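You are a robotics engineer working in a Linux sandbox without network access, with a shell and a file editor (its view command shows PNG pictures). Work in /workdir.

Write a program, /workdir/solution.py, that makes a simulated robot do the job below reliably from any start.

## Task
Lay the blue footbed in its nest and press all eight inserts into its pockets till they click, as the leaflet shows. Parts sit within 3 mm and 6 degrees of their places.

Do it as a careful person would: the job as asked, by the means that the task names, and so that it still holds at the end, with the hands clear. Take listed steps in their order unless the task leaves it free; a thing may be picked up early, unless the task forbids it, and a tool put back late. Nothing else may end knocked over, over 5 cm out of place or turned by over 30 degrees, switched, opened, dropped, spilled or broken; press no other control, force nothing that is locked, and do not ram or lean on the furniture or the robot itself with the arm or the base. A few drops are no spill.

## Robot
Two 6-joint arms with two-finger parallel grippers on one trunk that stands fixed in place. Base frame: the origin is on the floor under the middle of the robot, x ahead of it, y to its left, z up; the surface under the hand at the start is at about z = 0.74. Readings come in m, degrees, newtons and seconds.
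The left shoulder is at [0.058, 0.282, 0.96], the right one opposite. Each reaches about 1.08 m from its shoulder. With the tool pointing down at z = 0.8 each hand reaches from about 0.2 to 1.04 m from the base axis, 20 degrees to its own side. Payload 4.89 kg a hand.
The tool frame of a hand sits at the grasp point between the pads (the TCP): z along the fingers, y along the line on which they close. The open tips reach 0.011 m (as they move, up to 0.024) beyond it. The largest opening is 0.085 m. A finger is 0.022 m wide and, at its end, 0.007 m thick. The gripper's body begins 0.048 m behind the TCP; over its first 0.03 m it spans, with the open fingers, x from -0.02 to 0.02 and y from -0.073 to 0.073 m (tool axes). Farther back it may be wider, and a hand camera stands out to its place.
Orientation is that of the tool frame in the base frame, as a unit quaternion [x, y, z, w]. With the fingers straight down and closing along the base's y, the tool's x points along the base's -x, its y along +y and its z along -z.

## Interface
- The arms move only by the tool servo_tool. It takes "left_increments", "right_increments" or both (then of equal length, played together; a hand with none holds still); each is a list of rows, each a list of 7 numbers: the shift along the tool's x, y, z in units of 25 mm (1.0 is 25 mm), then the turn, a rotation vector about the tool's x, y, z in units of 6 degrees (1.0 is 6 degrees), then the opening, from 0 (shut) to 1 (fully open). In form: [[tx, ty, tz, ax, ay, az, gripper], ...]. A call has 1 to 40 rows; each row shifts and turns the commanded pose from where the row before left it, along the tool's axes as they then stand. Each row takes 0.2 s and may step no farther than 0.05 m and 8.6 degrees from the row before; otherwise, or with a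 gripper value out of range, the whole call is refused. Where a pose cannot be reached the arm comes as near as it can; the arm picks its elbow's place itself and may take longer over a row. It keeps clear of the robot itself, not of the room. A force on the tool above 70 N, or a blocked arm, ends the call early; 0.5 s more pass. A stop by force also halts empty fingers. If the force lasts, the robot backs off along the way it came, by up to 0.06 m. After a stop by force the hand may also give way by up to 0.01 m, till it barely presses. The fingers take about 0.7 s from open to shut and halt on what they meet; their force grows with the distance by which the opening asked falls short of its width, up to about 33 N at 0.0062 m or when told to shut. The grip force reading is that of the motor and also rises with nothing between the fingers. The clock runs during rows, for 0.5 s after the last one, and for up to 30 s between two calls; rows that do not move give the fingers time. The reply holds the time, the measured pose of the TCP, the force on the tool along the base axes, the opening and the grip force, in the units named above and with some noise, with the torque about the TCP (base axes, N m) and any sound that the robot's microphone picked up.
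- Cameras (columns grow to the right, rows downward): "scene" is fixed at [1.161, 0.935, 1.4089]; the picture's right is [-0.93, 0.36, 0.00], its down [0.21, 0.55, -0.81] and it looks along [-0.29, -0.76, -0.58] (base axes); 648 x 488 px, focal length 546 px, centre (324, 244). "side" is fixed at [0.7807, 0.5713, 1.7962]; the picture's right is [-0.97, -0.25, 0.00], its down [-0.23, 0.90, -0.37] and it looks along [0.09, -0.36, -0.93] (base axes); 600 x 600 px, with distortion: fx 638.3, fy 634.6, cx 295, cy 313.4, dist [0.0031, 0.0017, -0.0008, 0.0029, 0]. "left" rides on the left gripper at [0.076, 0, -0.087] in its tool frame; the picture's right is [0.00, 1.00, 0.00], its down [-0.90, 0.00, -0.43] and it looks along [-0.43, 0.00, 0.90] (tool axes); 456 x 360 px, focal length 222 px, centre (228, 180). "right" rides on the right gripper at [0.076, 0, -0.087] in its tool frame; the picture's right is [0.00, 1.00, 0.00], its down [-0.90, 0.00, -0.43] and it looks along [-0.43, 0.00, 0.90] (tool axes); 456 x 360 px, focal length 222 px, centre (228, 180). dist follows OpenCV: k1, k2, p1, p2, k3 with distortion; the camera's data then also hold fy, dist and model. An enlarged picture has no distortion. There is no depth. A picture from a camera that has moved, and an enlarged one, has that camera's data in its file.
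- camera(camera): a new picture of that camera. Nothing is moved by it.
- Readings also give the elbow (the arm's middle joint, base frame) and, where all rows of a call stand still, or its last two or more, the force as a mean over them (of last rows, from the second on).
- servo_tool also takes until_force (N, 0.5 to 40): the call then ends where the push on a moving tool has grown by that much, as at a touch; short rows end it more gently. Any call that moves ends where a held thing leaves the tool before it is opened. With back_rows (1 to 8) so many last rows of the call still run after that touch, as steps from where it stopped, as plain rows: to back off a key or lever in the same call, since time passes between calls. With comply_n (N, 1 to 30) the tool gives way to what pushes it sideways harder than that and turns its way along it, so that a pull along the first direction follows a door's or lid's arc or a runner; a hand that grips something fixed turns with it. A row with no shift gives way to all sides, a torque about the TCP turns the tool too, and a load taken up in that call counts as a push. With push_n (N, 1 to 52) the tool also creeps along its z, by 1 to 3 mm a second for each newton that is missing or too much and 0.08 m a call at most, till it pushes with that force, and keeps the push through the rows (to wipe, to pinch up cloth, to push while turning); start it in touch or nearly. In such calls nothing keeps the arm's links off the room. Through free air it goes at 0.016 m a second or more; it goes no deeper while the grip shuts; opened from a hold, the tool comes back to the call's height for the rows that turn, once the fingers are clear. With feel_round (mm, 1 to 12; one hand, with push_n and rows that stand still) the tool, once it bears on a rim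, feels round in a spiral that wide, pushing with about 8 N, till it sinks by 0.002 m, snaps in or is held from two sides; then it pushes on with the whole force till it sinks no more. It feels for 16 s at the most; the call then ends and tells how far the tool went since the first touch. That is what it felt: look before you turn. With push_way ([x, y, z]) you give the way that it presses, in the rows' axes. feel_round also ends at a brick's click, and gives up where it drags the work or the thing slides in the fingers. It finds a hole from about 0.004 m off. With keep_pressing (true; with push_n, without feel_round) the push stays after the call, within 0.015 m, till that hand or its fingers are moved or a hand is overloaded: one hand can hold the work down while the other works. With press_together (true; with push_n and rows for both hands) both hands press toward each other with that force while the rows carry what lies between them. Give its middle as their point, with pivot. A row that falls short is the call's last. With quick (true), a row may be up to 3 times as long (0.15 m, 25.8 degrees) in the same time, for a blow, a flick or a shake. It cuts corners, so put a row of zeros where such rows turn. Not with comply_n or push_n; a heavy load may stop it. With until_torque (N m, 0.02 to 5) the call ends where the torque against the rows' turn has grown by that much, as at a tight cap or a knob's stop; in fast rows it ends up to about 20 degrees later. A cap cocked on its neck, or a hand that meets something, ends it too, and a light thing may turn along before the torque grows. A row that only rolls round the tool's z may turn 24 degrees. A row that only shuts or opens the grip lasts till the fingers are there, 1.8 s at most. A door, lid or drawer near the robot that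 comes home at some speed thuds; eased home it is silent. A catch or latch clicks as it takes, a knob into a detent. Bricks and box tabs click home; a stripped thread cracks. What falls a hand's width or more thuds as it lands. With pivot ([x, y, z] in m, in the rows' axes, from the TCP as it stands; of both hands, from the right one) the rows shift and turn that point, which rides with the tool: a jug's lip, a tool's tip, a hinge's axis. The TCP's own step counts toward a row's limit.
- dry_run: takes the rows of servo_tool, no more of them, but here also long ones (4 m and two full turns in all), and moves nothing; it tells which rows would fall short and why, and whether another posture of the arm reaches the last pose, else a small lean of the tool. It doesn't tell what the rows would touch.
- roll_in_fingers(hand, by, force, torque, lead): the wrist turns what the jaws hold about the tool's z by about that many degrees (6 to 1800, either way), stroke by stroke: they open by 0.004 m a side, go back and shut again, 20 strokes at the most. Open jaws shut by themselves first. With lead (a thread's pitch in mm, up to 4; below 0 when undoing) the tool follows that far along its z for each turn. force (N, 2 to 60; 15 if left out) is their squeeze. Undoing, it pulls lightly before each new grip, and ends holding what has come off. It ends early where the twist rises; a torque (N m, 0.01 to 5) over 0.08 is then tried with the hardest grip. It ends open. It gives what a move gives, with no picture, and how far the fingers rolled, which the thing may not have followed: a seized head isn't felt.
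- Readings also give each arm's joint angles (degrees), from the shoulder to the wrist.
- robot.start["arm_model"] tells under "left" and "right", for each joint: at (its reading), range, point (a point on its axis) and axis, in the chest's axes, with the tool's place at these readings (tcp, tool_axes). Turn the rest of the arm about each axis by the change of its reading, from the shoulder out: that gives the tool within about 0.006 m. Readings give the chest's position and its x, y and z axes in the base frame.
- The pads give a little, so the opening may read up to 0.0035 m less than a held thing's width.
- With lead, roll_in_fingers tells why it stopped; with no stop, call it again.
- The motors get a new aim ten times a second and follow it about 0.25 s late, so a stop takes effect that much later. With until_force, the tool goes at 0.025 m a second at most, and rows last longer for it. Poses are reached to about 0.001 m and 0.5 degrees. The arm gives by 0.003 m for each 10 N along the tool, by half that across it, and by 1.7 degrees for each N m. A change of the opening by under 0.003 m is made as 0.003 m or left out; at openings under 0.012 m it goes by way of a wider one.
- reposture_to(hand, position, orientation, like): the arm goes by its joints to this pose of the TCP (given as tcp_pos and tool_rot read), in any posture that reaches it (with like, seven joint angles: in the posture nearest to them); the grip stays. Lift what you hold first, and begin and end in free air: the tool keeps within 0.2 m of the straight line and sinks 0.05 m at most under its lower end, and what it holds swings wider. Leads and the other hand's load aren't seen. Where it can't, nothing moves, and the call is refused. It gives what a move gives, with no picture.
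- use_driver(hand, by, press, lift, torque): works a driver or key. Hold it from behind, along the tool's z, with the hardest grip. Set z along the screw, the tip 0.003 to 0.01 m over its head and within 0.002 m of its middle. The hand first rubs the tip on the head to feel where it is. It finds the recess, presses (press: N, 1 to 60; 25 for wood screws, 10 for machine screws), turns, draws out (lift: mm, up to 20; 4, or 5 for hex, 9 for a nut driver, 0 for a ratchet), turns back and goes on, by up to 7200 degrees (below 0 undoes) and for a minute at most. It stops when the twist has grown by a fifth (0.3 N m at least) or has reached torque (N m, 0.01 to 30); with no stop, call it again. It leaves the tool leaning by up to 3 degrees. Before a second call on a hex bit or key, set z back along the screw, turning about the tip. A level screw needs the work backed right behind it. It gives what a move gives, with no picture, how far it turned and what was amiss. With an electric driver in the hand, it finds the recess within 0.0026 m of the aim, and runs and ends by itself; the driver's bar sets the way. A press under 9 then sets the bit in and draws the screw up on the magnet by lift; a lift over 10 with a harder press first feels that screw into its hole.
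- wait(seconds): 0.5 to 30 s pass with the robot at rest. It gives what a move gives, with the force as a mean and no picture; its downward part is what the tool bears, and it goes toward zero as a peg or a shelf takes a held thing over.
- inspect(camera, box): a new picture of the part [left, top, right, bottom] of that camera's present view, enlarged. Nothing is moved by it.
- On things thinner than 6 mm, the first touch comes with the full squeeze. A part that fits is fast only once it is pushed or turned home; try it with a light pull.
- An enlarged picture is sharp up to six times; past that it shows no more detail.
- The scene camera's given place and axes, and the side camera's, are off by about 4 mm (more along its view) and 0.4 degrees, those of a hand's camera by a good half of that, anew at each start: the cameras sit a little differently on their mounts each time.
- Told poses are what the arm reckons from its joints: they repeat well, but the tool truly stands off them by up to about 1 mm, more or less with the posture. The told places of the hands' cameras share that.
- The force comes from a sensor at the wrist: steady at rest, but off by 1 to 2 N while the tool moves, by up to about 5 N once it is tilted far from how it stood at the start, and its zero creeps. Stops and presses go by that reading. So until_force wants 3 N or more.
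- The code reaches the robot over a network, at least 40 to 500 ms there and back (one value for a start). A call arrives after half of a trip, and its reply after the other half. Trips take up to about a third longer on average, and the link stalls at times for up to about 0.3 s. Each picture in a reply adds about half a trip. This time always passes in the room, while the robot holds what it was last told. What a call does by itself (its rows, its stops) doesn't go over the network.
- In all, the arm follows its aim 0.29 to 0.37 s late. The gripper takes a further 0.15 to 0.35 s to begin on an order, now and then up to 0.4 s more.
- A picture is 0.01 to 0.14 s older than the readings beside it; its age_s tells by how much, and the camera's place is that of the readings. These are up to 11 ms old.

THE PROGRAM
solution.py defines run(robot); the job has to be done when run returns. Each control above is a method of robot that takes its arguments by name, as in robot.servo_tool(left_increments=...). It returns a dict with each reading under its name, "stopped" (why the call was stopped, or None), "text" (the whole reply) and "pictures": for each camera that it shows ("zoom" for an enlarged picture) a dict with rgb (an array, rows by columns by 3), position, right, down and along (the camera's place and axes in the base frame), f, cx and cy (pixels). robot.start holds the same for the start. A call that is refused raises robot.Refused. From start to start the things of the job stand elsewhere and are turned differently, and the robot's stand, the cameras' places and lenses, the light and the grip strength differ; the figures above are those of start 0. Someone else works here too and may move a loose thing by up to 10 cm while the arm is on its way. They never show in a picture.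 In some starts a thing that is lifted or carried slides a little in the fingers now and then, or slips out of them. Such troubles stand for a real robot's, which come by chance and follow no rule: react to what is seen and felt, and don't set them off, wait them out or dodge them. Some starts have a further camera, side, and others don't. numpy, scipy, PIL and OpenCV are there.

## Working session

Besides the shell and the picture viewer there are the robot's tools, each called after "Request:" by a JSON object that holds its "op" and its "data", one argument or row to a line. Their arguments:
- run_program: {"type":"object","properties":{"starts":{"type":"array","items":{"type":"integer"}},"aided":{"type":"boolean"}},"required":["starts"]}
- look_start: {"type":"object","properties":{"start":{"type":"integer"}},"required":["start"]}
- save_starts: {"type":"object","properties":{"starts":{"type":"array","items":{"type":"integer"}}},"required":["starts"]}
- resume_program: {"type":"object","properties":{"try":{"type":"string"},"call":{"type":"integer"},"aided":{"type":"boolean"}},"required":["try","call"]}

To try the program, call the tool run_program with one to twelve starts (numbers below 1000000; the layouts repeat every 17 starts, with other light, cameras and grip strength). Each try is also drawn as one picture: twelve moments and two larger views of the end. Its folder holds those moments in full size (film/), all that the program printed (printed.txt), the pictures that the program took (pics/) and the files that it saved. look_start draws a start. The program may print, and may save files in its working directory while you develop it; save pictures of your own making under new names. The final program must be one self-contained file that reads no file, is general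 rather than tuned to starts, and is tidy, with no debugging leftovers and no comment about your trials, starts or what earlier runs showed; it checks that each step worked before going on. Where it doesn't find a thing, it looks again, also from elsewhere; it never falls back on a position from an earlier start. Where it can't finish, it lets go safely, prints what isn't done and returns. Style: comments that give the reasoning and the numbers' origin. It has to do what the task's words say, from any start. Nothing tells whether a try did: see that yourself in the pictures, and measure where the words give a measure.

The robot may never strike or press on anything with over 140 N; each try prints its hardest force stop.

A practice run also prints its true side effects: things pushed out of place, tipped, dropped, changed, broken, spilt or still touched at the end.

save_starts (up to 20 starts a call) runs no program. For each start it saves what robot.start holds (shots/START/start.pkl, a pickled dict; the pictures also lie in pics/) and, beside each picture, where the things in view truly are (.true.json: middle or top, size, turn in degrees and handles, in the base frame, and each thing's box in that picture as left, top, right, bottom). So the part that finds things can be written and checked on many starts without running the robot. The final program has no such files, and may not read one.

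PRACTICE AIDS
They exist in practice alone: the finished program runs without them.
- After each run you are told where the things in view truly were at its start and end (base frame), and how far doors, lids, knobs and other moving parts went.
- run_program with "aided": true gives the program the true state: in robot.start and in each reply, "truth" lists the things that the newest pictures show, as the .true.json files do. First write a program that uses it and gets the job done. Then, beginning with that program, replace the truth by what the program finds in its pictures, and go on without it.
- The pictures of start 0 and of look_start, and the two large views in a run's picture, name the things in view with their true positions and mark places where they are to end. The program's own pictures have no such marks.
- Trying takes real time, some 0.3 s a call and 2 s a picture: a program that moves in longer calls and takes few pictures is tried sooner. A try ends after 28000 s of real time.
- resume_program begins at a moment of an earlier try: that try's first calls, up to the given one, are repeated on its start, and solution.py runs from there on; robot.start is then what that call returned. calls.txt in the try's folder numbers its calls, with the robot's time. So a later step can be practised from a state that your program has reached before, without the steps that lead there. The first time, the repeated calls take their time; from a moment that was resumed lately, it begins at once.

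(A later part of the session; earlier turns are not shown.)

```bash
cd /workdir; cut -c1-220 runs/011_start0/trace.txt
```

```text
[1 v1] == find the nest t 0.0
[7 v4]  room {'leaflet': ['(1067.1 79.4 737.7 y-134.8 t62.0)'], 'board': ['(766.5 -1.5 748.0 y44.7 t0.0)']} 245
[9 v5]  mark (912.8 235.7 748.7 y100.0 t0.0)
[18 v8]   feel 3 True d(0.29 -0.12 15.19 | -0.1 0.0 0.3) F[0.1, -0.3, 0.7] op 0.0 gf 23.4
[18 v8]  calibrated (911.4 234.5 752.5 y100.4 t0.0) miss 0.07 d(-1.82 -0.03 -3.68 | -0.1 0.1 -0.4)
[24 v11]  room {'leaflet': ['(1065.3 78.8 743.6 y-135.0 t62.0)'], 'board': ['(766.6 -2.8 747.9 y45.0 t0.0)']} 244
[24 v11] == lay the footbed in its nest t 46.1
[25 v11]   astray d(0.41 -0.33 -1.72 | -0.1 -0.1 -0.1)
[28 v13]  exact blue (1124.9 405.4 764.8 y-48.6 t0.3) 0.75
[28 v13]  plan 30 ('cost 12.5 w 18.4 bite 3.7', 'take', '(1045.5 506.4 786.6 y-138.6 t24.3)', 'goal', '(740.0 300.0 748.9 y-63.6 t0.0)')
[32 v14]   feel 4 False d(-0.63 -0.52 -0.18 | 0.1 -0.0 -0.0) F[0.7, 0.8, 0.2] op 33.9 gf 0.1
[33 v14]   jaws 0.0 F[0.4, 0.8, 0.7] op 16.4 gf 32.5 d(-0.73 -0.42 0.02 | 0.1 -0.0 -0.0)
[34 v14]  took d(0.03 0.38 -0.40 | -0.2 0.2 0.1) 0.92 F[0.6, 0.6, -0.7] op 13.3 gf 32.7
[37 v14]   feel 3 False d(0.12 -0.38 0.77 | -0.2 -0.2 0.3) F[0.8, 1.1, 0.9] op 13.3 gf 32.9
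[38 v14]   jaws 25.9 F[0.7, 0.6, 0.1] op 26.1 gf 0.0 d(0.32 -0.58 -0.33 | -0.1 0.2 -0.3)
[39 v14] == lay the footbed in its nest t 94.3
[43 v16]  exact blue (739.6 299.8 749.6 y-63.6 t0.4) 0.77
[47 v17]   feel 4 False d(0.09 0.21 -0.44 | -0.2 -0.1 -0.2) F[0.2, -0.1, 0.4] op 85.0 gf 0.0
[48 v17]   jaws 62.6 F[1.5, -0.6, 3.0] op 64.7 gf 5.7 d(-0.21 -0.09 1.06 | 0.1 -0.3 0.1)
[49 v17]  took d(0.44 -0.38 -0.47 | 0.1 0.6 0.1) 0.86 F[0.4, -0.1, -0.3] op 64.4 gf 5.9
[51 v18]  in hand d(-0.03 -0.19 0.20 | 0.2 -0.8 -0.3) [0.66 0.87 0.89 0.72 0.62 0.54 0.5  0.51] F[0.1, 0.2, -0.2] op 64.4 gf 5.1
[53 v18]   feel 3 False d(-0.10 0.20 1.03 | 0.2 0.0 0.2) F[-0.5, 0.0, 2.4] op 64.4 gf 5.5
[54 v18]   jaws 84.6 F[0.0, -0.1, 0.1] op 85.0 gf 0.1 d(-0.10 0.10 0.23 | 0.2 0.0 0.2)
[55 v18] == lay the footbed in its nest t 131.5
[59 v20]  exact blue (911.3 234.8 761.0 y100.4 t0.3) 0.77
[59 v20] == press in the heel ring t 140.1
[64 v23]  exact orange (700.5 1.8 757.0 y-0.0 t0.0) 0.89
[64 v23]  plan 144 ('cost 2.5 w 40.8 bite 4.5', 'take', '(700.5 1.8 775.3 y-75.0 t0.0)', 'goal', '(918.8 136.4 768.9 y10.4 t0.0)')
[68 v24]   feel 4 False d(0.35 0.15 0.12 | 0.2 -0.0 0.3) F[0.1, -0.2, 0.5] op 51.1 gf 0.1
[69 v24]   jaws 35.8 F[0.3, -0.1, 0.5] op 37.8 gf 7.9 d(0.35 0.15 0.02 | 0.2 -0.0 0.3)
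[70 v24]  took d(-0.25 0.45 -0.14 | -0.0 0.0 0.0) 0.89 F[0.2, 0.3, -0.5] op 37.8 gf 8.1
[72 v25]  in hand d(-0.05 -0.25 0.12 | 0.1 0.4 -0.0) [0.55 0.57 0.63 0.74 0.86 0.9  0.83 0.72] F[-0.5, -0.2, -0.1] op 37.8 gf 8.0
[72 v25]  bed d(-0.78 -0.07 0.07 | -0.0 0.0 0.3) 0.81
[74 v25]   feel 3 False d(0.10 -0.02 0.28 | 0.3 -0.2 0.1) F[0.3, 0.0, 0.3] op 40.2 gf 15.8
[75 v25]   jaws 45.8 F[0.4, 0.0, 0.0] op 46.0 gf 0.1 d(0.10 0.08 0.28 | -0.2 -0.0 0.1)
[77 v26]  bed d(0.06 -0.15 -0.00 | -0.0 0.0 -0.0) 0.92
[77 v26]  pocket True d(-0.09 -0.47 2.20 | -0.0 -0.4 -89.6)
[80 v26]    text: heard: snap
[80 v26]   feel 18 True d(0.13 0.76 30.20 | 0.1 -0.1 0.3) F[-0.3, 0.4, 1.9] op 24.2 gf 0.3
[81 v26] == press in the heel plug t 185.7
[86 v29]  exact red (815.4 89.0 752.7 y0.0 t0.3) 0.94
[86 v29]  plan 144 ('cost 3.0 w 18.0 bite 4.5', 'take', '(815.5 88.9 772.6 y45.0 t0.3)', 'goal', '(918.8 136.4 771.9 y10.4 t0.0)')
[90 v30]   feel 4 False d(-0.17 -0.37 0.43 | -0.1 0.2 0.0) F[0.1, -0.2, 0.3] op 28.1 gf 0.0
[91 v30]   jaws 13.0 F[0.1, -0.1, 0.4] op 16.8 gf 15.5 d(-0.27 -0.37 0.43 | -0.1 0.2 0.0)
[92 v30]  took d(-0.13 0.16 -0.05 | -0.0 -0.1 -0.0) 0.99 F[0.3, 0.0, -0.3] op 16.8 gf 15.3
[94 v31]  in hand d(-0.09 -0.01 -0.02 | -0.2 0.7 -0.0) [0.49 0.45 0.47 0.49 0.52 0.53 0.65 0.66] F[-0.1, 0.4, 0.0] op 16.8 gf 15.4
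[94 v31]  bed d(-0.19 -0.45 -0.09 | -0.1 -0.1 -0.1) 0.93
[96 v31]   feel 3 False d(0.25 0.25 0.34 | -0.1 0.0 -0.0) F[0.1, 0.2, 0.5] op 17.2 gf 16.9
[97 v31]   jaws 23.0 F[0.1, -0.1, 0.6] op 22.6 gf 0.0 d(0.25 0.25 0.44 | -0.1 0.0 -0.0)
[99 v32]  bed d(-0.32 -0.50 0.15 | -0.1 -0.0 0.0) 0.94
[99 v32]  pocket True d(-0.36 -0.47 0.88 | 0.6 -0.5 -90.1)
[102 v32]    text: heard: snap
[102 v32]   feel 18 True d(0.03 -0.24 30.00 | 0.0 -0.3 -0.1) F[-0.4, 0.0, 2.3] op 0.0 gf 26.8
[103 v32] == press in the first arch rib t 227.2
[108 v35]  exact white (731.5 80.9 757.0 y52.3 t1.5) 0.91
[108 v35]  exact white (732.4 80.3 758.8 y52.1 t12.2) 0.58
[108 v35]  plan 12 ('cost 2.8 w 55.8 bite 4.5', 'take', '(731.2 81.2 772.8 y142.3 t1.5)', 'goal', '(906.2 197.2 768.9 y100.4 t0.0)')
[112 v36]   feel 4 False d(0.36 -0.20 -0.06 | 0.3 0.1 -0.1) F[-0.1, -0.2, 0.6] op 66.3 gf 0.1
[113 v36]   jaws 50.8 F[0.1, -0.3, 1.0] op 54.2 gf 17.1 d(0.36 -0.10 0.24 | -0.3 0.1 -0.1)
[114 v36]  took d(0.22 0.18 -0.36 | -0.4 -0.6 0.0) 0.91 F[0.0, 0.2, 0.0] op 54.2 gf 16.4
[116 v37]  in hand d(-0.75 -0.41 -0.07 | -0.6 3.1 -0.7) [0.87 0.84 0.88 0.92 0.94 0.96 0.96 0.93] F[-0.3, -0.4, 0.3] op 54.2 gf 16.7
[116 v37]  bed d(0.27 -0.60 0.20 | -0.1 -0.1 -0.1) 0.92
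[118 v37]   feel 3 False d(0.15 -0.75 -0.47 | -0.1 0.3 0.1) F[0.5, 0.1, 0.4] op 56.2 gf 20.8
[119 v37]   jaws 60.8 F[0.1, -0.1, 0.4] op 61.2 gf 0.0 d(0.15 -0.75 -0.47 | -0.1 0.3 0.1)
[121 v38]  bed d(-0.14 -0.72 -0.18 | 0.0 0.1 -0.2) 0.96
[121 v38]  pocket True d(-0.56 -0.32 1.73 | -0.7 -1.2 -1.0)
[124 v38]    text: heard: snap
[124 v38]   feel 18 True d(0.66 -0.48 30.10 | 0.0 -0.2 0.1) F[0.2, 0.1, 0.7] op 0.0 gf 24.1
[125 v38] == press in the second arch rib t 264.9
[132 v42]  exact white (658.7 42.3 757.2 y41.8 t1.0) 0.89
[132 v42]  exact white (657.8 43.2 757.5 y42.1 t7.8) 0.54
[132 v42]  plan 12 ('cost 3.0 w 55.8 bite 4.5', 'take', '(658.6 42.5 773.1 y131.8 t1.0)', 'goal', '(925.0 200.6 768.9 y100.4 t0.0)')
[136 v43]   feel 4 False d(0.20 -0.30 -0.44 | 0.3 -0.1 -0.0) F[-0.1, 0.1, 0.4] op 66.3 gf 0.1
[137 v43]   jaws 50.8 F[0.0, 0.0, 0.9] op 54.2 gf 16.6 d(0.20 -0.20 -0.34 | -0.2 0.0 -0.0)
[138 v43]  took d(-0.00 -0.08 -0.35 | -0.6 -0.6 0.1) 0.81 F[0.0, -0.1, 0.1] op 54.2 gf 16.0
[140 v44]  in hand d(-0.61 -0.46 0.01 | -0.6 3.5 -0.4) [0.87 0.88 0.88 0.91 0.93 0.95 0.93 0.92] F[-0.1, 0.1, 0.1] op 54.2 gf 16.2
[140 v44]  bed d(-0.29 -1.05 0.02 | -0.0 -0.0 -0.1) 0.94
[142 v44]   feel 3 False d(0.72 0.02 0.16 | 0.0 0.1 -0.3) F[0.1, 0.1, 0.7] op 56.2 gf 20.6
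[143 v44]   jaws 60.8 F[0.2, 0.1, 0.9] op 61.2 gf 0.0 d(0.72 -0.08 0.16 | 0.0 0.1 -0.3)
[145 v45]  bed d(0.28 -0.87 0.13 | -0.0 -0.0 -0.2) 0.95
[145 v45]  pocket True d(-0.33 -0.09 1.67 | -1.5 -1.4 -1.8)
[148 v45]    text: heard: snap
[148 v45]   feel 18 True d(0.37 -0.71 30.10 | 0.1 0.1 -0.3) F[0.3, 0.4, 1.4] op 0.0 gf 23.2
[149 v45] == press in the yellow ball cushion t 306.4
[154 v48]  exact yellow (812.0 11.8 756.7 y-141.1 t0.9) 0.91
[154 v48]  plan 6 ('cost 3.4 w 45.8 bite 4.5', 'take', '(811.9 12.0 774.3 y128.9 t0.9)', 'goal', '(926.3 287.3 768.9 y100.4 t0.0)')
[158 v49]   feel 4 False d(0.51 -0.35 -0.03 | -0.2 -0.1 0.0) F[-0.2, 0.3, 0.6] op 56.2 gf 0.0
[159 v49]   jaws 40.8 F[0.0, 0.6, 1.6] op 44.9 gf 17.4 d(0.51 -0.55 0.17 | 0.3 0.1 -0.1)
[160 v49]  took d(-0.34 0.14 0.16 | 0.3 0.2 0.2) 0.84 F[0.4, -0.1, -0.1] op 44.9 gf 16.5
[162 v50]  in hand d(-0.57 -0.10 -0.14 | -1.3 0.5 -0.1) [0.71 0.72 0.71 0.84 0.87 0.91 0.91 0.88] F[-0.4, -0.2, 0.3] op 44.9 gf 17.9
[162 v50]  bed d(0.28 -0.72 -0.10 | -0.1 -0.0 -0.2) 0.94
[164 v50]   feel 3 False d(-0.16 -0.54 -0.14 | 0.2 -0.2 -0.2) F[-0.1, 0.3, 0.5] op 46.0 gf 21.2
[165 v50]   jaws 50.8 F[-0.2, 0.2, 0.6] op 51.1 gf 0.1 d(-0.16 -0.54 -0.04 | 0.2 -0.2 -0.2)
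[167 v51]  bed d(0.35 -0.96 -0.05 | -0.0 0.0 -0.2) 0.94
[167 v51]  pocket True d(0.69 0.00 2.19 | -0.2 -0.1 -0.5)
[170 v51]    text: heard: snap
[170 v51]   feel 18 True d(0.64 -0.15 30.20 | 0.2 0.0 0.1) F[-0.3, 0.1, 1.7] op 0.0 gf 24.3
[171 v51] == press in the green ball cushion t 348.7
[176 v54]  exact green (825.7 -108.6 757.4 y-70.5 t0.7) 0.88
[176 v54]  plan 6 ('cost 5.0 w 53.8 bite 4.5', 'take', '(825.2 -108.9 773.8 y19.5 t8.6)', 'goal', '(880.4 274.8 768.9 y100.4 t0.0)')
[180 v55]   feel 4 False d(0.08 -0.45 0.64 | -0.1 0.2 -0.1) F[-0.1, 0.2, 0.7] op 64.4 gf 0.0
[181 v55]   jaws 48.8 F[0.1, 0.2, 3.1] op 52.3 gf 16.6 d(0.08 -0.55 1.04 | -0.1 0.1 -0.1)
[182 v55]  took d(0.23 0.23 -0.43 | -0.7 0.2 -0.1) 0.94 F[0.1, 0.3, -0.3] op 52.3 gf 16.4
[184 v56]  in hand d(-0.27 -0.55 -0.02 | -0.1 -1.3 -0.1) [0.85 0.82 0.85 0.89 0.92 0.93 0.94 0.93] F[-0.1, -0.3, 0.2] op 52.3 gf 16.6
[184 v56]  bed d(0.86 -1.05 -0.02 | 0.0 0.0 -0.3) 0.87
[186 v56]   feel 3 False d(0.17 -0.08 -0.71 | 0.2 -0.0 0.3) F[0.4, 0.2, 0.6] op 53.8 gf 20.5
[187 v56]   jaws 58.8 F[0.1, 0.4, 1.2] op 59.3 gf 0.0 d(0.17 -0.08 -0.61 | 0.2 -0.0 0.3)
[189 v57]  bed d(0.96 -1.24 -0.00 | 0.0 0.0 -0.3) 0.91
[189 v57]  pocket True d(-0.21 0.38 1.77 | 0.6 -0.8 0.1)
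[192 v57]    text: heard: snap
[192 v57]   feel 18 True d(0.43 -0.69 30.00 | 0.0 0.0 -0.1) F[-0.7, -0.1, 1.8] op 0.0 gf 23.1
[193 v57] == press in the pink toe cushion t 393.7
[198 v60]  exact pink (862.5 -39.3 757.8 y-143.8 t0.9) 0.75
[198 v60]  plan 6 ('cost 10.3 w 44.8 bite 3.5', 'take', '(868.2 -47.1 776.6 y-53.8 t7.1)', 'goal', '(913.2 338.3 768.9 y100.4 t0.0)')
[202 v61]   feel 4 False d(0.22 0.08 0.15 | -0.3 -0.2 0.1) F[0.2, 0.1, 0.4] op 55.4 gf 0.0
[203 v61]   jaws 39.8 F[0.0, -0.1, 0.8] op 43.7 gf 16.2 d(0.22 0.08 0.45 | -0.3 -0.2 0.1)
[204 v61]  took d(0.31 0.46 -0.65 | 0.1 -0.1 -0.1) 0.91 F[-0.2, -0.4, -0.4] op 43.7 gf 16.2
[206 v62]  in hand d(0.12 -0.46 0.04 | -1.2 -1.1 -0.7) [0.77 0.78 0.79 0.88 0.9  0.89 0.91 0.88] F[0.0, -0.1, 0.2] op 43.7 gf 16.4
[206 v62]  bed d(1.80 -0.65 0.28 | 0.1 0.0 0.1) 0.90
[208 v62]   feel 3 False d(0.39 -0.77 -0.57 | 0.1 0.1 -0.0) F[-0.3, -0.6, 0.6] op 44.9 gf 20.3
[209 v62]   jaws 49.8 F[-0.3, -0.2, 0.8] op 49.9 gf 0.0 d(0.29 -0.77 0.13 | 0.1 0.1 -0.0)
[211 v63]  bed d(1.86 -0.64 0.11 | 0.0 0.0 0.0) 0.89
[211 v63]  pocket True d(-0.46 -0.21 2.16 | -0.3 -0.4 -0.6)
[214 v63]    text: heard: snap
[214 v63]   feel 18 True d(0.82 -0.73 30.00 | 0.0 -0.3 -0.1) F[0.0, 0.1, 1.5] op 0.0 gf 22.9
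[215 v63] == press in the purple toe cushion t 434.6
[220 v66]  exact purple (751.1 -48.9 757.8 y-129.9 t0.1) 0.90
[220 v66]  plan 6 ('cost 6.5 w 44.5 bite 3.5', 'take', '(744.9 -43.8 776.6 y-39.9 t0.1)', 'goal', '(870.0 330.3 768.9 y100.4 t0.0)')
[224 v67]   feel 4 False d(0.38 0.02 -0.83 | -0.2 0.2 0.1) F[-0.1, 0.1, 0.6] op 55.4 gf 0.1
[225 v67]   jaws 39.5 F[-0.1, -0.2, 1.0] op 43.7 gf 18.1 d(0.38 -0.08 -0.63 | -0.2 0.2 0.1)
[226 v67]  took d(0.22 0.06 -0.28 | -0.0 -0.0 -0.4) 0.91 F[-0.2, 0.0, -0.1] op 43.7 gf 17.9
[228 v68]  in hand d(0.16 -0.14 0.03 | 0.5 -2.1 -0.5) [0.78 0.85 0.87 0.87 0.89 0.91 0.9  0.9 ] F[-0.1, 0.2, 0.2] op 43.7 gf 17.7
[228 v68]  bed d(1.20 -0.84 0.14 | 0.1 0.0 -0.4) 0.92
[230 v68]   feel 3 False d(0.10 -0.29 -0.61 | 0.0 -0.2 0.0) F[-0.7, 0.9, 0.4] op 44.9 gf 22.0
[231 v68]   jaws 49.5 F[-0.2, 1.4, 2.3] op 49.9 gf 0.0 d(0.30 -0.09 0.39 | 0.0 -0.3 0.0)
[233 v69]  bed d(1.18 -1.24 0.06 | 0.0 0.0 -0.3) 0.92
[233 v69]  pocket True d(-0.40 0.42 2.28 | -0.3 -0.5 -0.8)
[236 v69]    text: heard: snap
[236 v69]   feel 18 True d(0.39 -0.64 30.00 | -0.2 0.1 -0.1) F[-0.5, 0.0, 2.0] op 0.0 gf 23.0
[237 v69] == None t 474.9
```

View /workdir/runs/011_start0/film.png

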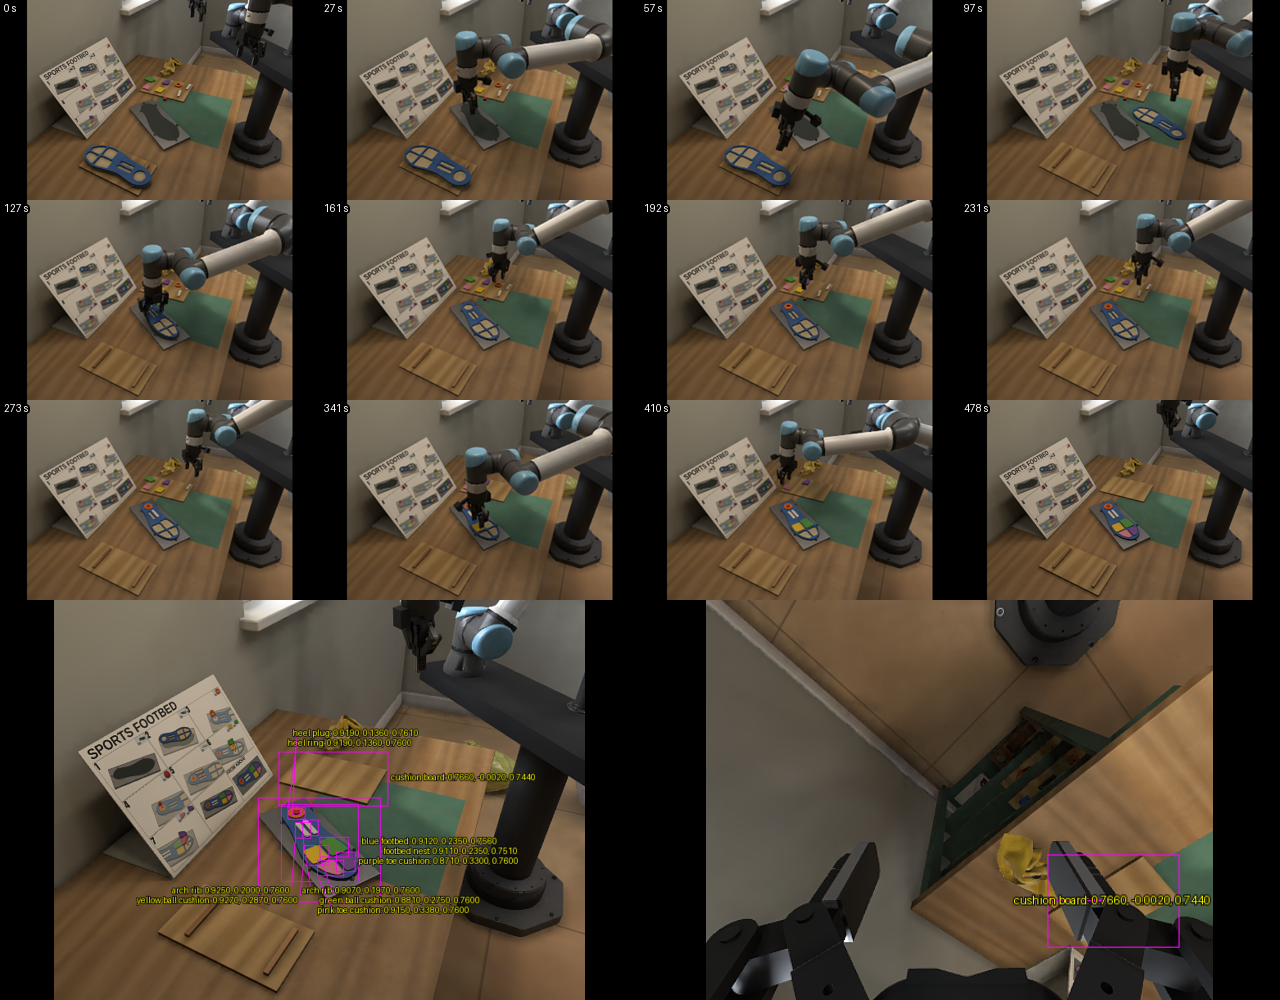

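Request:
{"op": "run_program", "data": {
  "starts": [1,2,3,4,5,8,12,16]
}}

```text
start 1: the program ran to its end; ended at 496 s after 262 calls; force stops 0; side effects: none; picture: runs/012_start1/film.png
truly, at the start (base frame, m): footbed nest middle [0.778, 0.281, 0.751], turned 140.0 degrees; blue footbed middle [1.079, 0.482, 0.76], turned -68.0 degrees; heel ring middle [0.646, 0.1, 0.752], turned -156.0 degrees; arch rib middle [0.644, 0.214, 0.75], turned 124.0 degrees; arch rib middle [0.588, 0.114, 0.752], turned -138.0 degrees; green ball cushion middle [0.733, -0.039, 0.752], turned -37.0 degrees; yellow ball cushion middle [0.744, 0.109, 0.752], turned 14.0 degrees; purple toe cushion middle [0.68, 0.023, 0.752], turned -130.0 degrees; pink toe cushion middle [0.818, 0.06, 0.752], turned 45.0 degrees; heel plug middle [0.779, 0.02, 0.754], turned -173.0 degrees; yellow cloth middle [0.585, -0.131, 0.756], its own corners [[0.551, -0.103, 0.759], [0.491, -0.2, 0.741], [0.587, -0.065, 0.751], [0.66, -0.106, 0.745]], 23% lying open; cushion board middle [0.695, 0.069, 0.744], turned -135.0 degrees
truly, at the end (base frame, m): footbed nest middle [0.778, 0.281, 0.751], turned 140.0 degrees; blue footbed middle [0.779, 0.281, 0.756], turned 140.0 degrees; heel ring middle [0.848, 0.21, 0.76], turned -152.0 degrees; arch rib middle [0.799, 0.248, 0.76], turned 140.0 degrees; arch rib middle [0.811, 0.263, 0.76], turned -40.0 degrees; green ball cushion middle [0.73, 0.292, 0.76], turned 140.0 degrees; yellow ball cushion middle [0.757, 0.33, 0.76], turned 139.0 degrees; purple toe cushion middle [0.686, 0.328, 0.76], turned 141.0 degrees; pink toe cushion middle [0.715, 0.361, 0.76], turned 140.0 degrees; heel plug middle [0.848, 0.21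, 0.761], turned -149.0 degrees; cushion board middle [0.695, 0.069, 0.744], turned -135.0 degrees; yellow cloth middle [0.585, -0.131, 0.756], its own corners [[0.551, -0.103, 0.759], [0.491, -0.2, 0.741], [0.587, -0.065, 0.751], [0.66, -0.106, 0.745]], 23% lying open
To press in the heel ring: it can't be found.
The footbed is complete.

start 2: the program ran to its end; ended at 380 s after 153 calls; force stops 0; side effects: none; picture: runs/012_start2/film.png
truly, at the start (base frame, m): footbed nest middle [0.892, 0.221, 0.751], turned 166.0 degrees; blue footbed middle [1.107, 0.361, 0.76], turned -53.0 degrees; heel ring middle [0.864, -0.01, 0.744], turned -38.0 degrees; arch rib middle [0.664, 0.123, 0.744], turned -159.0 degrees; arch rib middle [0.612, 0.036, 0.75], turned -77.0 degrees; green ball cushion middle [0.819, -0.144, 0.75], turned -84.0 degrees; yellow ball cushion middle [0.8, -0.05, 0.752], turned -35.0 degrees; purple toe cushion middle [0.716, -0.083, 0.752], turned -130.0 degrees; pink toe cushion middle [0.731, 0.048, 0.752], turned -167.0 degrees; heel plug middle [0.893, -0.053, 0.746], turned -86.0 degrees; yellow cloth middle [0.621, -0.237, 0.756], its own corners [[0.586, -0.209, 0.759], [0.526, -0.306, 0.741], [0.622, -0.171, 0.751], [0.695, -0.212, 0.745]], 23% lying open; cushion board middle [0.73, -0.037, 0.744], turned -135.0 degrees
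truly, at the end (base frame, m): footbed nest middle [0.944, 0.207, 0.751], turned 166.0 degrees; blue footbed middle [0.892, 0.221, 0.763], turned 166.0 degrees; heel ring middle [0.864, -0.01, 0.744], turned -38.0 degrees; arch rib middle [0.664, 0.123, 0.744], turned -159.0 degrees; arch rib middle [0.612, 0.036, 0.75], turned -77.0 degrees; green ball cushion middle [0.819, -0.144, 0.75], turned -84.0 degrees; yellow ball cushion middle [0.8, -0.05, 0.752], turned -35.0 degrees; purple toe cushion middle [0.716, -0.083, 0.752], turned -130.0 degrees; pink toe cushion middle [0.731, 0.048, 0.752], turned -167.0 degrees; heel plug middle [0.893, -0.053, 0.746], turned -86.0 degrees; cushion board middle [0.73, -0.037, 0.744], turned -135.0 degrees; yellow cloth middle [0.621, -0.237, 0.756], its own corners [[0.586, -0.209, 0.759], [0.526, -0.306, 0.741], [0.622, -0.171, 0.751], [0.695, -0.212, 0.745]], 23% lying open
Not done: lay the footbed in its nest, and the steps after it.

start 3: the program ran to its end; ended at 329 s after 148 calls; force stops 0; side effects: none; picture: runs/012_start3/film.png
truly, at the start (base frame, m): footbed nest middle [0.906, 0.204, 0.751], turned 117.0 degrees; blue footbed middle [1.122, 0.411, 0.76], turned -17.0 degrees; heel ring middle [0.733, 0.035, 0.752], turned -115.0 degrees; arch rib middle [0.713, 0.135, 0.75], turned -108.0 degrees; arch rib middle [0.658, 0.043, 0.752], turned -138.0 degrees; green ball cushion middle [0.802, -0.099, 0.752], turned -127.0 degrees; yellow ball cushion middle [0.849, 0.043, 0.751], turned 59.0 degrees; purple toe cushion middle [0.751, -0.048, 0.752], turned -130.0 degrees; pink toe cushion middle [0.863, -0.038, 0.752], turned -144.0 degrees; heel plug middle [0.795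, 0.076, 0.754], turned 126.0 degrees; yellow cloth middle [0.656, -0.202, 0.756], its own corners [[0.622, -0.174, 0.759], [0.561, -0.271, 0.741], [0.658, -0.136, 0.751], [0.731, -0.177, 0.745]], 23% lying open; cushion board middle [0.766, -0.002, 0.744], turned -135.0 degrees
truly, at the end (base frame, m): footbed nest middle [0.906, 0.204, 0.751], turned 117.0 degrees; blue footbed middle [1.122, 0.411, 0.76], turned -17.0 degrees; heel ring middle [0.733, 0.035, 0.752], turned -115.0 degrees; arch rib middle [0.713, 0.135, 0.75], turned -108.0 degrees; arch rib middle [0.658, 0.043, 0.752], turned -138.0 degrees; green ball cushion middle [0.802, -0.099, 0.752], turned -127.0 degrees; yellow ball cushion middle [0.849, 0.043, 0.751], turned 59.0 degrees; purple toe cushion middle [0.751, -0.048, 0.752], turned -130.0 degrees; pink toe cushion middle [0.863, -0.038, 0.752], turned -144.0 degrees; heel plug middle [0.795, 0.076, 0.754], turned 126.0 degrees; cushion board middle [0.766, -0.002, 0.744], turned -135.0 degrees
To find the nest: there was nothing to touch.
To find the nest: there was nothing to touch.
To find the nest: there was nothing to touch.
To find the nest: there was nothing to touch.
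To find the nest: there was nothing to touch.
To find the nest: there was nothing to touch.
To find the nest: there was nothing to touch.
To find the nest: there was nothing to touch.
Not done: find the nest, and the steps after it.

start 4: the program ran to its end; ended at 583 s after 267 calls; force stops 0; side effects: none; picture: runs/012_start4/film.png
truly, at the start (base frame, m): footbed nest middle [0.861, 0.284, 0.751], turned -135.0 degrees; blue footbed middle [1.116, 0.471, 0.76], turned -57.0 degrees; heel ring middle [0.656, 0.099, 0.752], turned 49.0 degrees; arch rib middle [0.683, 0.266, 0.744], turned -58.0 degrees; arch rib middle [0.571, 0.128, 0.751], turned 8.0 degrees; green ball cushion middle [0.722, -0.022, 0.752], turned -128.0 degrees; yellow ball cushion middle [0.741, 0.083, 0.752], turned -141.0 degrees; purple toe cushion middle [0.68, 0.023, 0.752], turned -130.0 degrees; pink toe cushion middle [0.792, 0.033, 0.752], turned -144.0 degrees; heel plug middle [0.73, 0.166, 0.749], turned 149.0 degrees; yellow cloth middle [0.585, -0.131, 0.756], its own corners [[0.551, -0.103, 0.759], [0.491, -0.2, 0.741], [0.587, -0.065, 0.751], [0.66, -0.106, 0.745]], 23% lying open; cushion board middle [0.695, 0.069, 0.744], turned -135.0 degrees
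truly, at the end (base frame, m): footbed nest middle [0.861, 0.284, 0.751], turned -135.0 degrees; blue footbed middle [0.861, 0.285, 0.756], turned -136.0 degrees; heel ring middle [0.939, 0.346, 0.76], turned 61.0 degrees; arch rib middle [0.895, 0.302, 0.76], turned -135.0 degrees; arch rib middle [0.882, 0.315, 0.76], turned 44.0 degrees; green ball cushion middle [0.845, 0.237, 0.76], turned -136.0 degrees; yellow ball cushion middle [0.809, 0.268, 0.76], turned -135.0 degrees; purple toe cushion middle [0.805, 0.197, 0.76], turned -135.0 degrees; pink toe cushion middle [0.774, 0.228, 0.76], turned -135.0 degrees; heel plug middle [0.939, 0.346, 0.761], turned 151.0 degrees; cushion board middle [0.695, 0.069, 0.744], turned -135.0 degrees; yellow cloth middle [0.585, -0.131, 0.756], its own corners [[0.551, -0.103, 0.759], [0.491, -0.2, 0.741], [0.587, -0.065, 0.751], [0.66, -0.106, 0.745]], 23% lying open
To press in the purple toe cushion: the fingers closed on nothing.
The footbed is complete.

start 5: the program ran to its end; ended at 626 s after 258 calls; force stops 0; side effects: none; picture: runs/012_start5/film.png
truly, at the start (base frame, m): footbed nest middle [0.865, 0.193, 0.751], turned -32.0 degrees; blue footbed middle [1.088, 0.335, 0.76], turned -69.0 degrees; heel ring middle [0.665, -0.033, 0.752], turned -135.0 degrees; arch rib middle [0.681, 0.099, 0.751], turned 134.0 degrees; arch rib middle [0.623, 0.008, 0.752], turned -138.0 degrees; green ball cushion middle [0.793, -0.169, 0.75], turned 175.0 degrees; yellow ball cushion middle [0.769, -0.04, 0.752], turned -120.0 degrees; purple toe cushion middle [0.716, -0.083, 0.752], turned -130.0 degrees; pink toe cushion middle [0.822, -0.087, 0.752], turned 88.0 degrees; heel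 plug middle [0.725, 0.028, 0.754], turned -135.0 degrees; yellow cloth middle [0.621, -0.237, 0.756], its own corners [[0.586, -0.209, 0.759], [0.526, -0.306, 0.741], [0.622, -0.171, 0.751], [0.695, -0.212, 0.745]], 23% lying open; cushion board middle [0.73, -0.037, 0.744], turned -135.0 degrees
truly, at the end (base frame, m): footbed nest middle [0.865, 0.193, 0.751], turned -32.0 degrees; blue footbed middle [0.866, 0.193, 0.756], turned -32.0 degrees; heel ring middle [0.789, 0.255, 0.76], turned -107.0 degrees; arch rib middle [0.832, 0.207, 0.76], turned 148.0 degrees; arch rib middle [0.842, 0.223, 0.76], turned -32.0 degrees; green ball cushion middle [0.917, 0.189, 0.76], turned -32.0 degrees; yellow ball cushion middle [0.895, 0.147, 0.76], turned -32.0 degrees; purple toe cushion middle [0.964, 0.159, 0.76], turned -32.0 degrees; pink toe cushion middle [0.941, 0.122, 0.76], turned -32.0 degrees; heel plug middle [0.789, 0.255, 0.761], turned -123.0 degrees; cushion board middle [0.731, -0.037, 0.744], turned -135.0 degrees; yellow cloth middle [0.621, -0.237, 0.756], its own corners [[0.586, -0.209, 0.759], [0.526, -0.306, 0.741], [0.622, -0.171, 0.751], [0.695, -0.212, 0.745]], 23% lying open
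The footbed is complete.

start 8: the program ran to its end; ended at 713 s after 290 calls; force stops 0; side effects: none; picture: runs/012_start8/film.png
truly, at the start (base frame, m): footbed nest middle [0.843, 0.211, 0.751], turned -65.0 degrees; blue footbed middle [1.119, 0.366, 0.76], turned -63.0 degrees; heel ring middle [0.669, -0.03, 0.752], turned -136.0 degrees; arch rib middle [0.628, 0.16, 0.744], turned 120.0 degrees; arch rib middle [0.766, 0.082, 0.746], turned 112.0 degrees; green ball cushion middle [0.769, -0.134, 0.752], turned -128.0 degrees; yellow ball cushion middle [0.781, -0.022, 0.752], turned -142.0 degrees; purple toe cushion middle [0.719, -0.082, 0.752], turned -131.0 degrees; pink toe cushion middle [0.864, -0.05, 0.752], turned 80.0 degrees; heel plug middle [0.661, 0.023, 0.754], turned 128.0 degrees; yellow cloth middle [0.621, -0.237, 0.756], its own corners [[0.586, -0.209, 0.759], [0.526, -0.306, 0.741], [0.622, -0.171, 0.751], [0.695, -0.212, 0.745]], 23% lying open; cushion board middle [0.735, -0.036, 0.744], turned -136.0 degrees
truly, at the end (base frame, m): footbed nest middle [0.843, 0.211, 0.751], turned -65.0 degrees; blue footbed middle [0.843, 0.211, 0.756], turned -66.0 degrees; heel ring middle [0.813, 0.305, 0.76], turned -111.0 degrees; arch rib middle [0.822, 0.241, 0.76], turned 115.0 degrees; arch rib middle [0.839, 0.249, 0.76], turned 114.0 degrees; green ball cushion middle [0.883, 0.18, 0.76], turned -66.0 degrees; yellow ball cushion middle [0.842, 0.157, 0.76], turned -65.0 degrees; purple toe cushion middle [0.907, 0.129, 0.76], turned -66.0 degrees; pink toe cushion middle [0.867, 0.111, 0.76], turned -64.0 degrees; heel plug middle [0.813, 0.305, 0.761], turned 149.0 degrees; cushion board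 middle [0.735, -0.036, 0.744], turned -136.0 degrees; yellow cloth middle [0.621, -0.237, 0.756], its own corners [[0.586, -0.209, 0.759], [0.526, -0.306, 0.741], [0.622, -0.171, 0.751], [0.695, -0.212, 0.745]], 23% lying open
To lay the footbed in its nest: it is no longer where it was seen.
To lay the footbed in its nest: the move was cut short (stopped in row 3 (left hand): the held thing left the tool; the commanded pose is now the measured one).
The footbed is complete.

start 12: the program ran to its end; ended at 638 s after 300 calls; force stops 0; side effects: none; picture: runs/012_start12/film.png
truly, at the start (base frame, m): footbed nest middle [0.913, 0.187, 0.751], turned -140.0 degrees; blue footbed middle [1.125, 0.377, 0.76], turned -26.0 degrees; heel ring middle [0.773, 0.018, 0.752], turned -144.0 degrees; arch rib middle [0.687, 0.108, 0.744], turned -137.0 degrees; arch rib middle [0.612, 0.041, 0.75], turned -55.0 degrees; green ball cushion middle [0.767, -0.134, 0.752], turned -127.0 degrees; yellow ball cushion middle [0.87, -0.04, 0.75], turned -63.0 degrees; purple toe cushion middle [0.716, -0.083, 0.752], turned -130.0 degrees; pink toe cushion middle [0.816, -0.086, 0.752], turned 159.0 degrees; heel plug middle [0.694, 0.03, 0.754], turned -153.0 degrees; yellow cloth middle [0.621, -0.237, 0.756], its own corners [[0.586, -0.209, 0.759], [0.526, -0.306, 0.741], [0.622, -0.171, 0.751], [0.695, -0.212, 0.745]], 23% lying open; cushion board middle [0.73, -0.037, 0.744], turned -135.0 degrees
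truly, at the end (base frame, m): footbed nest middle [0.913, 0.187, 0.751], turned -140.0 degrees; blue footbed middle [0.914, 0.186, 0.756], turned -140.0 degrees; heel ring middle [0.995, 0.242, 0.76], turned -119.0 degrees; arch rib middle [0.951, 0.201, 0.772], turned 41.0 degrees; arch rib middle [0.948, 0.2, 0.763], turned 41.0 degrees; green ball cushion middle [0.766, -0.134, 0.752], turned -127.0 degrees; yellow ball cushion middle [0.87, -0.04, 0.75], turned -63.0 degrees; purple toe cushion middle [0.716, -0.083, 0.752], turned -130.0 degrees; pink toe cushion middle [0.816, -0.086, 0.752], turned 160.0 degrees; heel plug middle [0.995, 0.242, 0.761], turned -128.0 degrees; cushion board middle [0.73, -0.037, 0.744], turned -135.0 degrees; yellow cloth middle [0.621, -0.237, 0.756], its own corners [[0.586, -0.209, 0.759], [0.526, -0.306, 0.741], [0.622, -0.171, 0.751], [0.695, -0.212, 0.745]], 23% lying open
To press in the heel plug: it is no longer where it was seen.
To press in the first arch rib: it isn't where it was let go.
To press in the first arch rib: there is no way to turn it over.
To press in the first arch rib: there is no way to turn it over.
To press in the first arch rib: it lies beside its pocket.
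To press in the first arch rib: it can't be found.
To press in the first arch rib: there is no way to turn it over.
To press in the first arch rib: there is no way to turn it over.
To press in the first arch rib: there is no way to turn it over.
Not done: press in the first arch rib, and the steps after it.

start 16: the program ran to its end; ended at 547 s after 289 calls; force stops 0; side effects: none; picture: runs/012_start16/film.png
truly, at the start (base frame, m): footbed nest middle [0.897, 0.234, 0.751], turned -47.0 degrees; blue footbed middle [1.103, 0.36, 0.76], turned -32.0 degrees; heel ring middle [0.888, -0.038, 0.744], turned 61.0 degrees; arch rib middle [0.737, 0.096, 0.746], turned -40.0 degrees; arch rib middle [0.618, 0.033, 0.751], turned 156.0 degrees; green ball cushion middle [0.767, -0.134, 0.752], turned -127.0 degrees; yellow ball cushion middle [0.764, -0.037, 0.752], turned -114.0 degrees; purple toe cushion middle [0.716, -0.083, 0.752], turned -130.0 degrees; pink toe cushion middle [0.827, -0.074, 0.752], turned -144.0 degrees; heel plug middle [0.741, 0.011, 0.754], turned 76.0 degrees; yellow cloth middle [0.621, -0.237, 0.756], its own corners [[0.586, -0.209, 0.759], [0.526, -0.306, 0.741], [0.622, -0.171, 0.751], [0.695, -0.212, 0.745]], 23% lying open; cushion board middle [0.73, -0.037, 0.744], turned -135.0 degrees
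truly, at the end (base frame, m): footbed nest middle [0.897, 0.234, 0.751], turned -47.0 degrees; blue footbed middle [0.897, 0.234, 0.756], turned -48.0 degrees; heel ring middle [0.839, 0.313, 0.76], turned 88.0 degrees; arch rib middle [0.882, 0.268, 0.76], turned -47.0 degrees; arch rib middle [0.868, 0.255, 0.76], turned 132.0 degrees; green ball cushion middle [0.945, 0.216, 0.76], turned -48.0 degrees; yellow ball cushion middle [0.913, 0.181, 0.76], turned -48.0 degrees; purple toe cushion middle [0.983, 0.174, 0.76], turned -48.0 degrees; pink toe cushion middle [0.951, 0.145, 0.76], turned -47.0 degrees; heel plug middle [0.839, 0.313, 0.761], turned 102.0 degrees; cushion board middle [0.73, -0.038, 0.744], turned -135.0 degrees; yellow cloth middle [0.621, -0.237, 0.756], its own corners [[0.586, -0.209, 0.759], [0.526, -0.306, 0.741], [0.622, -0.171, 0.751], [0.695, -0.212, 0.745]], 23% lying open
To press in the yellow ball cushion: it is no longer where it was seen.
To press in the pink toe cushion: the move was cut short (stopped in row 7 (left hand): the held thing left the tool; the commanded pose is now the measured one).
The footbed is complete.
```

```bash
cd /workdir; head -8 runs/012_start3/trace.txt | cut -c1-200; echo; grep -n -B12 -A8 "SETBACK" runs/012_start1/trace.txt | cut -c1-170;  echo; grep -B6 -A3 "SETBACK" runs/012_start4/trace.txt | cut -c1-170; echo; sed -n 7,50p runs/012_start8/trace.txt | grep -v "feel\|jaws" | cut -c1-170
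```

```text
[1 v1] == find the nest t 0.0
[7 v4]  room {'leaflet': ['(869.7 131.1 753.1 y-62.6 t61.4)'], 'board': ['(765.2 -4.0 748.0 y45.0 t0.0)']} 264
[9 v5]  mark (903.6 202.7 755.6 y117.2 t0.0)
[18 v8]   feel 3 False d(-0.23 0.01 -0.03 | -0.2 -0.1 0.2) F[0.0, -0.1, 0.5] op 0.0 gf 32.0
[18 v8] !! SETBACK <run_path>.Setback: there was nothing to touch
[19 v8] == find the nest t 43.5
[22 v9]   astray d(-0.30 -0.90 -0.90 | 0.2 0.5 0.0)
[24 v10]   astray d(1.60 0.70 -0.50 | -0.1 0.0 -0.4)

16-[39 v14]   jaws 25.6 F[1.0, 0.2, -0.4] op 25.6 gf 0.1 d(0.13 0.09 -0.01 | -0.1 -0.2 0.1)
17-[40 v14] == lay the footbed in its nest t 97.1
18-[44 v16]  exact blue (857.4 459.4 747.8 y-69.0 t0.3) 0.92
19-[48 v17]   feel 4 False d(0.49 0.03 0.33 | -0.0 -0.3 0.1) F[0.2, -0.1, 0.2] op 85.3 gf 0.1
20-[49 v17]   jaws 62.6 F[1.8, 0.7, 4.3] op 65.5 gf 5.9 d(0.79 -0.27 1.83 | 0.1 -0.5 0.1)
21-[50 v17]  took d(-0.12 -0.00 -0.49 | 0.0 -0.1 -0.1) 0.90 F[0.3, -0.1, -0.7] op 64.9 gf 5.0
22-[52 v18]  in hand d(0.88 -0.11 -0.99 | -0.6 0.4 -0.4) [0.62 0.86 0.86 0.63 0.65 0.5  0.41 0.56] F[0.1, 0.2, -0.4] op 64.9 gf 4.8
23-[54 v18]   feel 3 True d(-0.22 -0.21 1.34 | 0.0 -0.0 0.2) F[0.2, -0.3, 0.7] op 64.9 gf 5.1
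24-[55 v18]   jaws 84.6 F[0.1, -0.2, 0.3] op 85.3 gf 0.0 d(-0.22 -0.21 -0.03 | 0.0 -0.0 0.2)
25-[56 v18] == lay the footbed in its nest t 130.5
26-[60 v20]  exact blue (778.5 280.4 759.9 y140.1 t0.5) 0.88
27-[60 v20] == press in the heel ring t 136.1
28:[76 v28] !! SETBACK <run_path>.Setback: it can't be found
29-[77 v28] == press in the heel ring t 166.1
30-[84 v31]   astray d(-0.49 1.43 -0.35 | 0.0 0.1 -0.0)
31-[87 v33]   astray d(0.42 -1.04 -0.75 | -0.1 -0.1 -0.2)
32-[88 v34]  exact orange (646.2 100.5 755.3 y0.0 t0.1) 0.91
33-[88 v34]  plan 144 ('cost 2.8 w 40.8 bite 4.5', 'take', '(646.1 100.5 773.6 y-30.0 t0.1)', 'goal', '(847.2 209.6 768.0 y5.1 t0.0)')
34-[89 v34]   astray d(-0.30 0.50 1.17 | 0.0 0.1 0.1)
35-[92 v35]   feel 4 False d(0.30 -0.43 0.42 | -0.1 -0.2 0.1) F[0.3, 0.1, -0.1] op 51.2 gf 0.1
36-[93 v35]   jaws 35.8 F[-0.1, 0.0, 0.3] op 38.0 gf 7.1 d(0.20 -0.43 0.62 | -0.1 -0.2 0.1)

[231 v72]   feel 18 True d(0.91 0.25 30.20 | -0.1 -0.1 -0.0) F[0.0, 0.1, 1.6] op 0.0 gf 19.3
[232 v72] == press in the purple toe cushion t 517.1
[237 v75]  exact purple (679.7 23.2 757.0 y-129.8 t0.4) 0.94
[237 v75]  plan 6 ('cost 5.8 w 44.5 bite 3.5', 'take', '(673.5 28.2 775.8 y140.2 t0.4)', 'goal', '(804.7 196.9 768.6 y-135.4 t0.0)')
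[241 v76]   feel 4 False d(0.49 0.31 0.25 | 0.1 0.0 0.2) F[-0.5, 0.4, 0.5] op 54.4 gf 0.0
[242 v76]   jaws 39.5 F[-1.1, 0.3, 5.6] op 39.6 gf 1.0 d(0.59 -0.19 3.05 | -0.0 0.1 -0.4)
[242 v76] !! SETBACK <run_path>.Setback: the fingers closed on nothing
[243 v76] == press in the purple toe cushion t 538.3
[244 v76]   astray d(-0.95 0.18 -2.84 | 0.2 -0.1 0.3)
[249 v79]  exact purple (680.2 23.4 756.2 y-129.9 t0.8) 0.85

[23 v10]   astray d(0.40 -0.60 1.50 | 0.1 0.2 0.1)
[24 v11]  room {'leaflet': ['(1030.2 45.2 742.6 y-135.1 t62.0)'], 'board': ['(735.5 -35.5 747.8 y44.1 t0.0)']} 282
[24 v11] == lay the footbed in its nest t 59.6
[28 v13]  exact blue (1117.9 366.4 765.2 y-62.2 t0.4) 0.88
[28 v13]  plan 30 ('cost 11.9 w 18.4 bite 3.7', 'take', '(1063.4 482.5 787.5 y-152.4 t27.8)', 'goal', '(900.0 400.0 748.8 y-62.2 t0.0)')
[34 v14]  took d(1.29 0.33 -1.05 | -0.1 -0.2 -0.2) 0.96 F[-0.6, 1.4, -0.1] op 12.8 gf 41.2
[39 v14] == lay the footbed in its nest t 113.8
[43 v16]  exact blue (901.8 402.2 748.7 y-61.5 t0.3) 0.91
[45 v17] !! SETBACK <run_path>.Setback: it is no longer where it was seen
[46 v17] == lay the footbed in its nest t 135.0
[60 v24]  exact blue (917.3 340.7 748.9 y-63.2 t0.4) 0.87
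[66 v25]    text: stopped in row 3 (left hand): the held thing left the tool; the commanded pose is now the measured one
[66 v25] !! SETBACK <run_path>.Setback: the move was cut short (stopped in row 3 (left hand): the held thing left the tool; the commanded pose is now the measured one)
[67 v25] == lay the footbed in its nest t 189.6
[71 v27]  exact blue (916.9 340.3 748.6 y-62.7 t0.2) 0.86
[77 v28]  took d(-0.50 -0.47 -0.25 | 0.3 -0.1 0.2) 0.94 F[-0.1, 0.6, -0.6] op 63.7 gf 5.6
[79 v29]  in hand d(-0.15 -0.28 0.24 | -0.1 -0.4 -0.9) [0.68 0.83 0.86 0.67 0.57 0.51 0.5  0.5 ] F[0.0, 0.2, 0.2] op 63.7 gf 5.3
[83 v29] == lay the footbed in its nest t 229.5
[87 v31]  exact blue (843.1 211.7 760.8 y-65.5 t0.4) 0.87
[87 v31] == press in the heel ring t 237.3
[92 v34]  exact orange (669.0 -30.1 757.2 y0.0 t1.0) 0.87
[92 v34]  plan 144 ('cost 2.6 w 40.8 bite 4.5', 'take', '(669.2 -30.3 775.5 y150.0 t1.0)', 'goal', '(811.7 305.3 768.8 y24.5 t0.0)')
[98 v35]  took d(0.02 -0.24 -0.37 | -0.0 -0.4 -0.0) 0.93 F[0.2, 0.1, -0.1] op 37.1 gf 6.3
[100 v36]  in hand d(-0.12 -0.41 -0.02 | 0.2 -1.0 0.0) [0.49 0.53 0.63 0.73 0.86 0.9  0.84 0.72] F[0.1, 0.0, 0.2] op 37.1 gf 6.8
[100 v36]  bed d(-0.21 -0.67 -0.12 | 0.0 -0.0 0.0) 0.92
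[104 v37]  in hand d(-0.04 0.02 -0.07 | -0.2 -0.0 -0.0) [0.49 0.52 0.56 0.59 0.68 0.81 0.9  0.92] F[0.3, -0.2, 0.0] op 38.7 gf 16.3
[104 v37]  bed d(-0.16 -0.26 -0.11 | 0.0 -0.0 0.1) 0.93
[107 v37]   astray d(-1.38 0.09 -0.42 | 0.3 -0.2 0.1)
[108 v38]  in hand d(0.05 -0.01 -0.07 | -0.2 0.1 -0.0) [0.49 0.5  0.57 0.61 0.69 0.81 0.9  0.92] F[0.4, 0.2, -0.1] op 38.7 gf 15.7
[108 v38]  bed d(0.03 -0.81 -0.06 | 0.0 -0.0 0.1) 0.93
```

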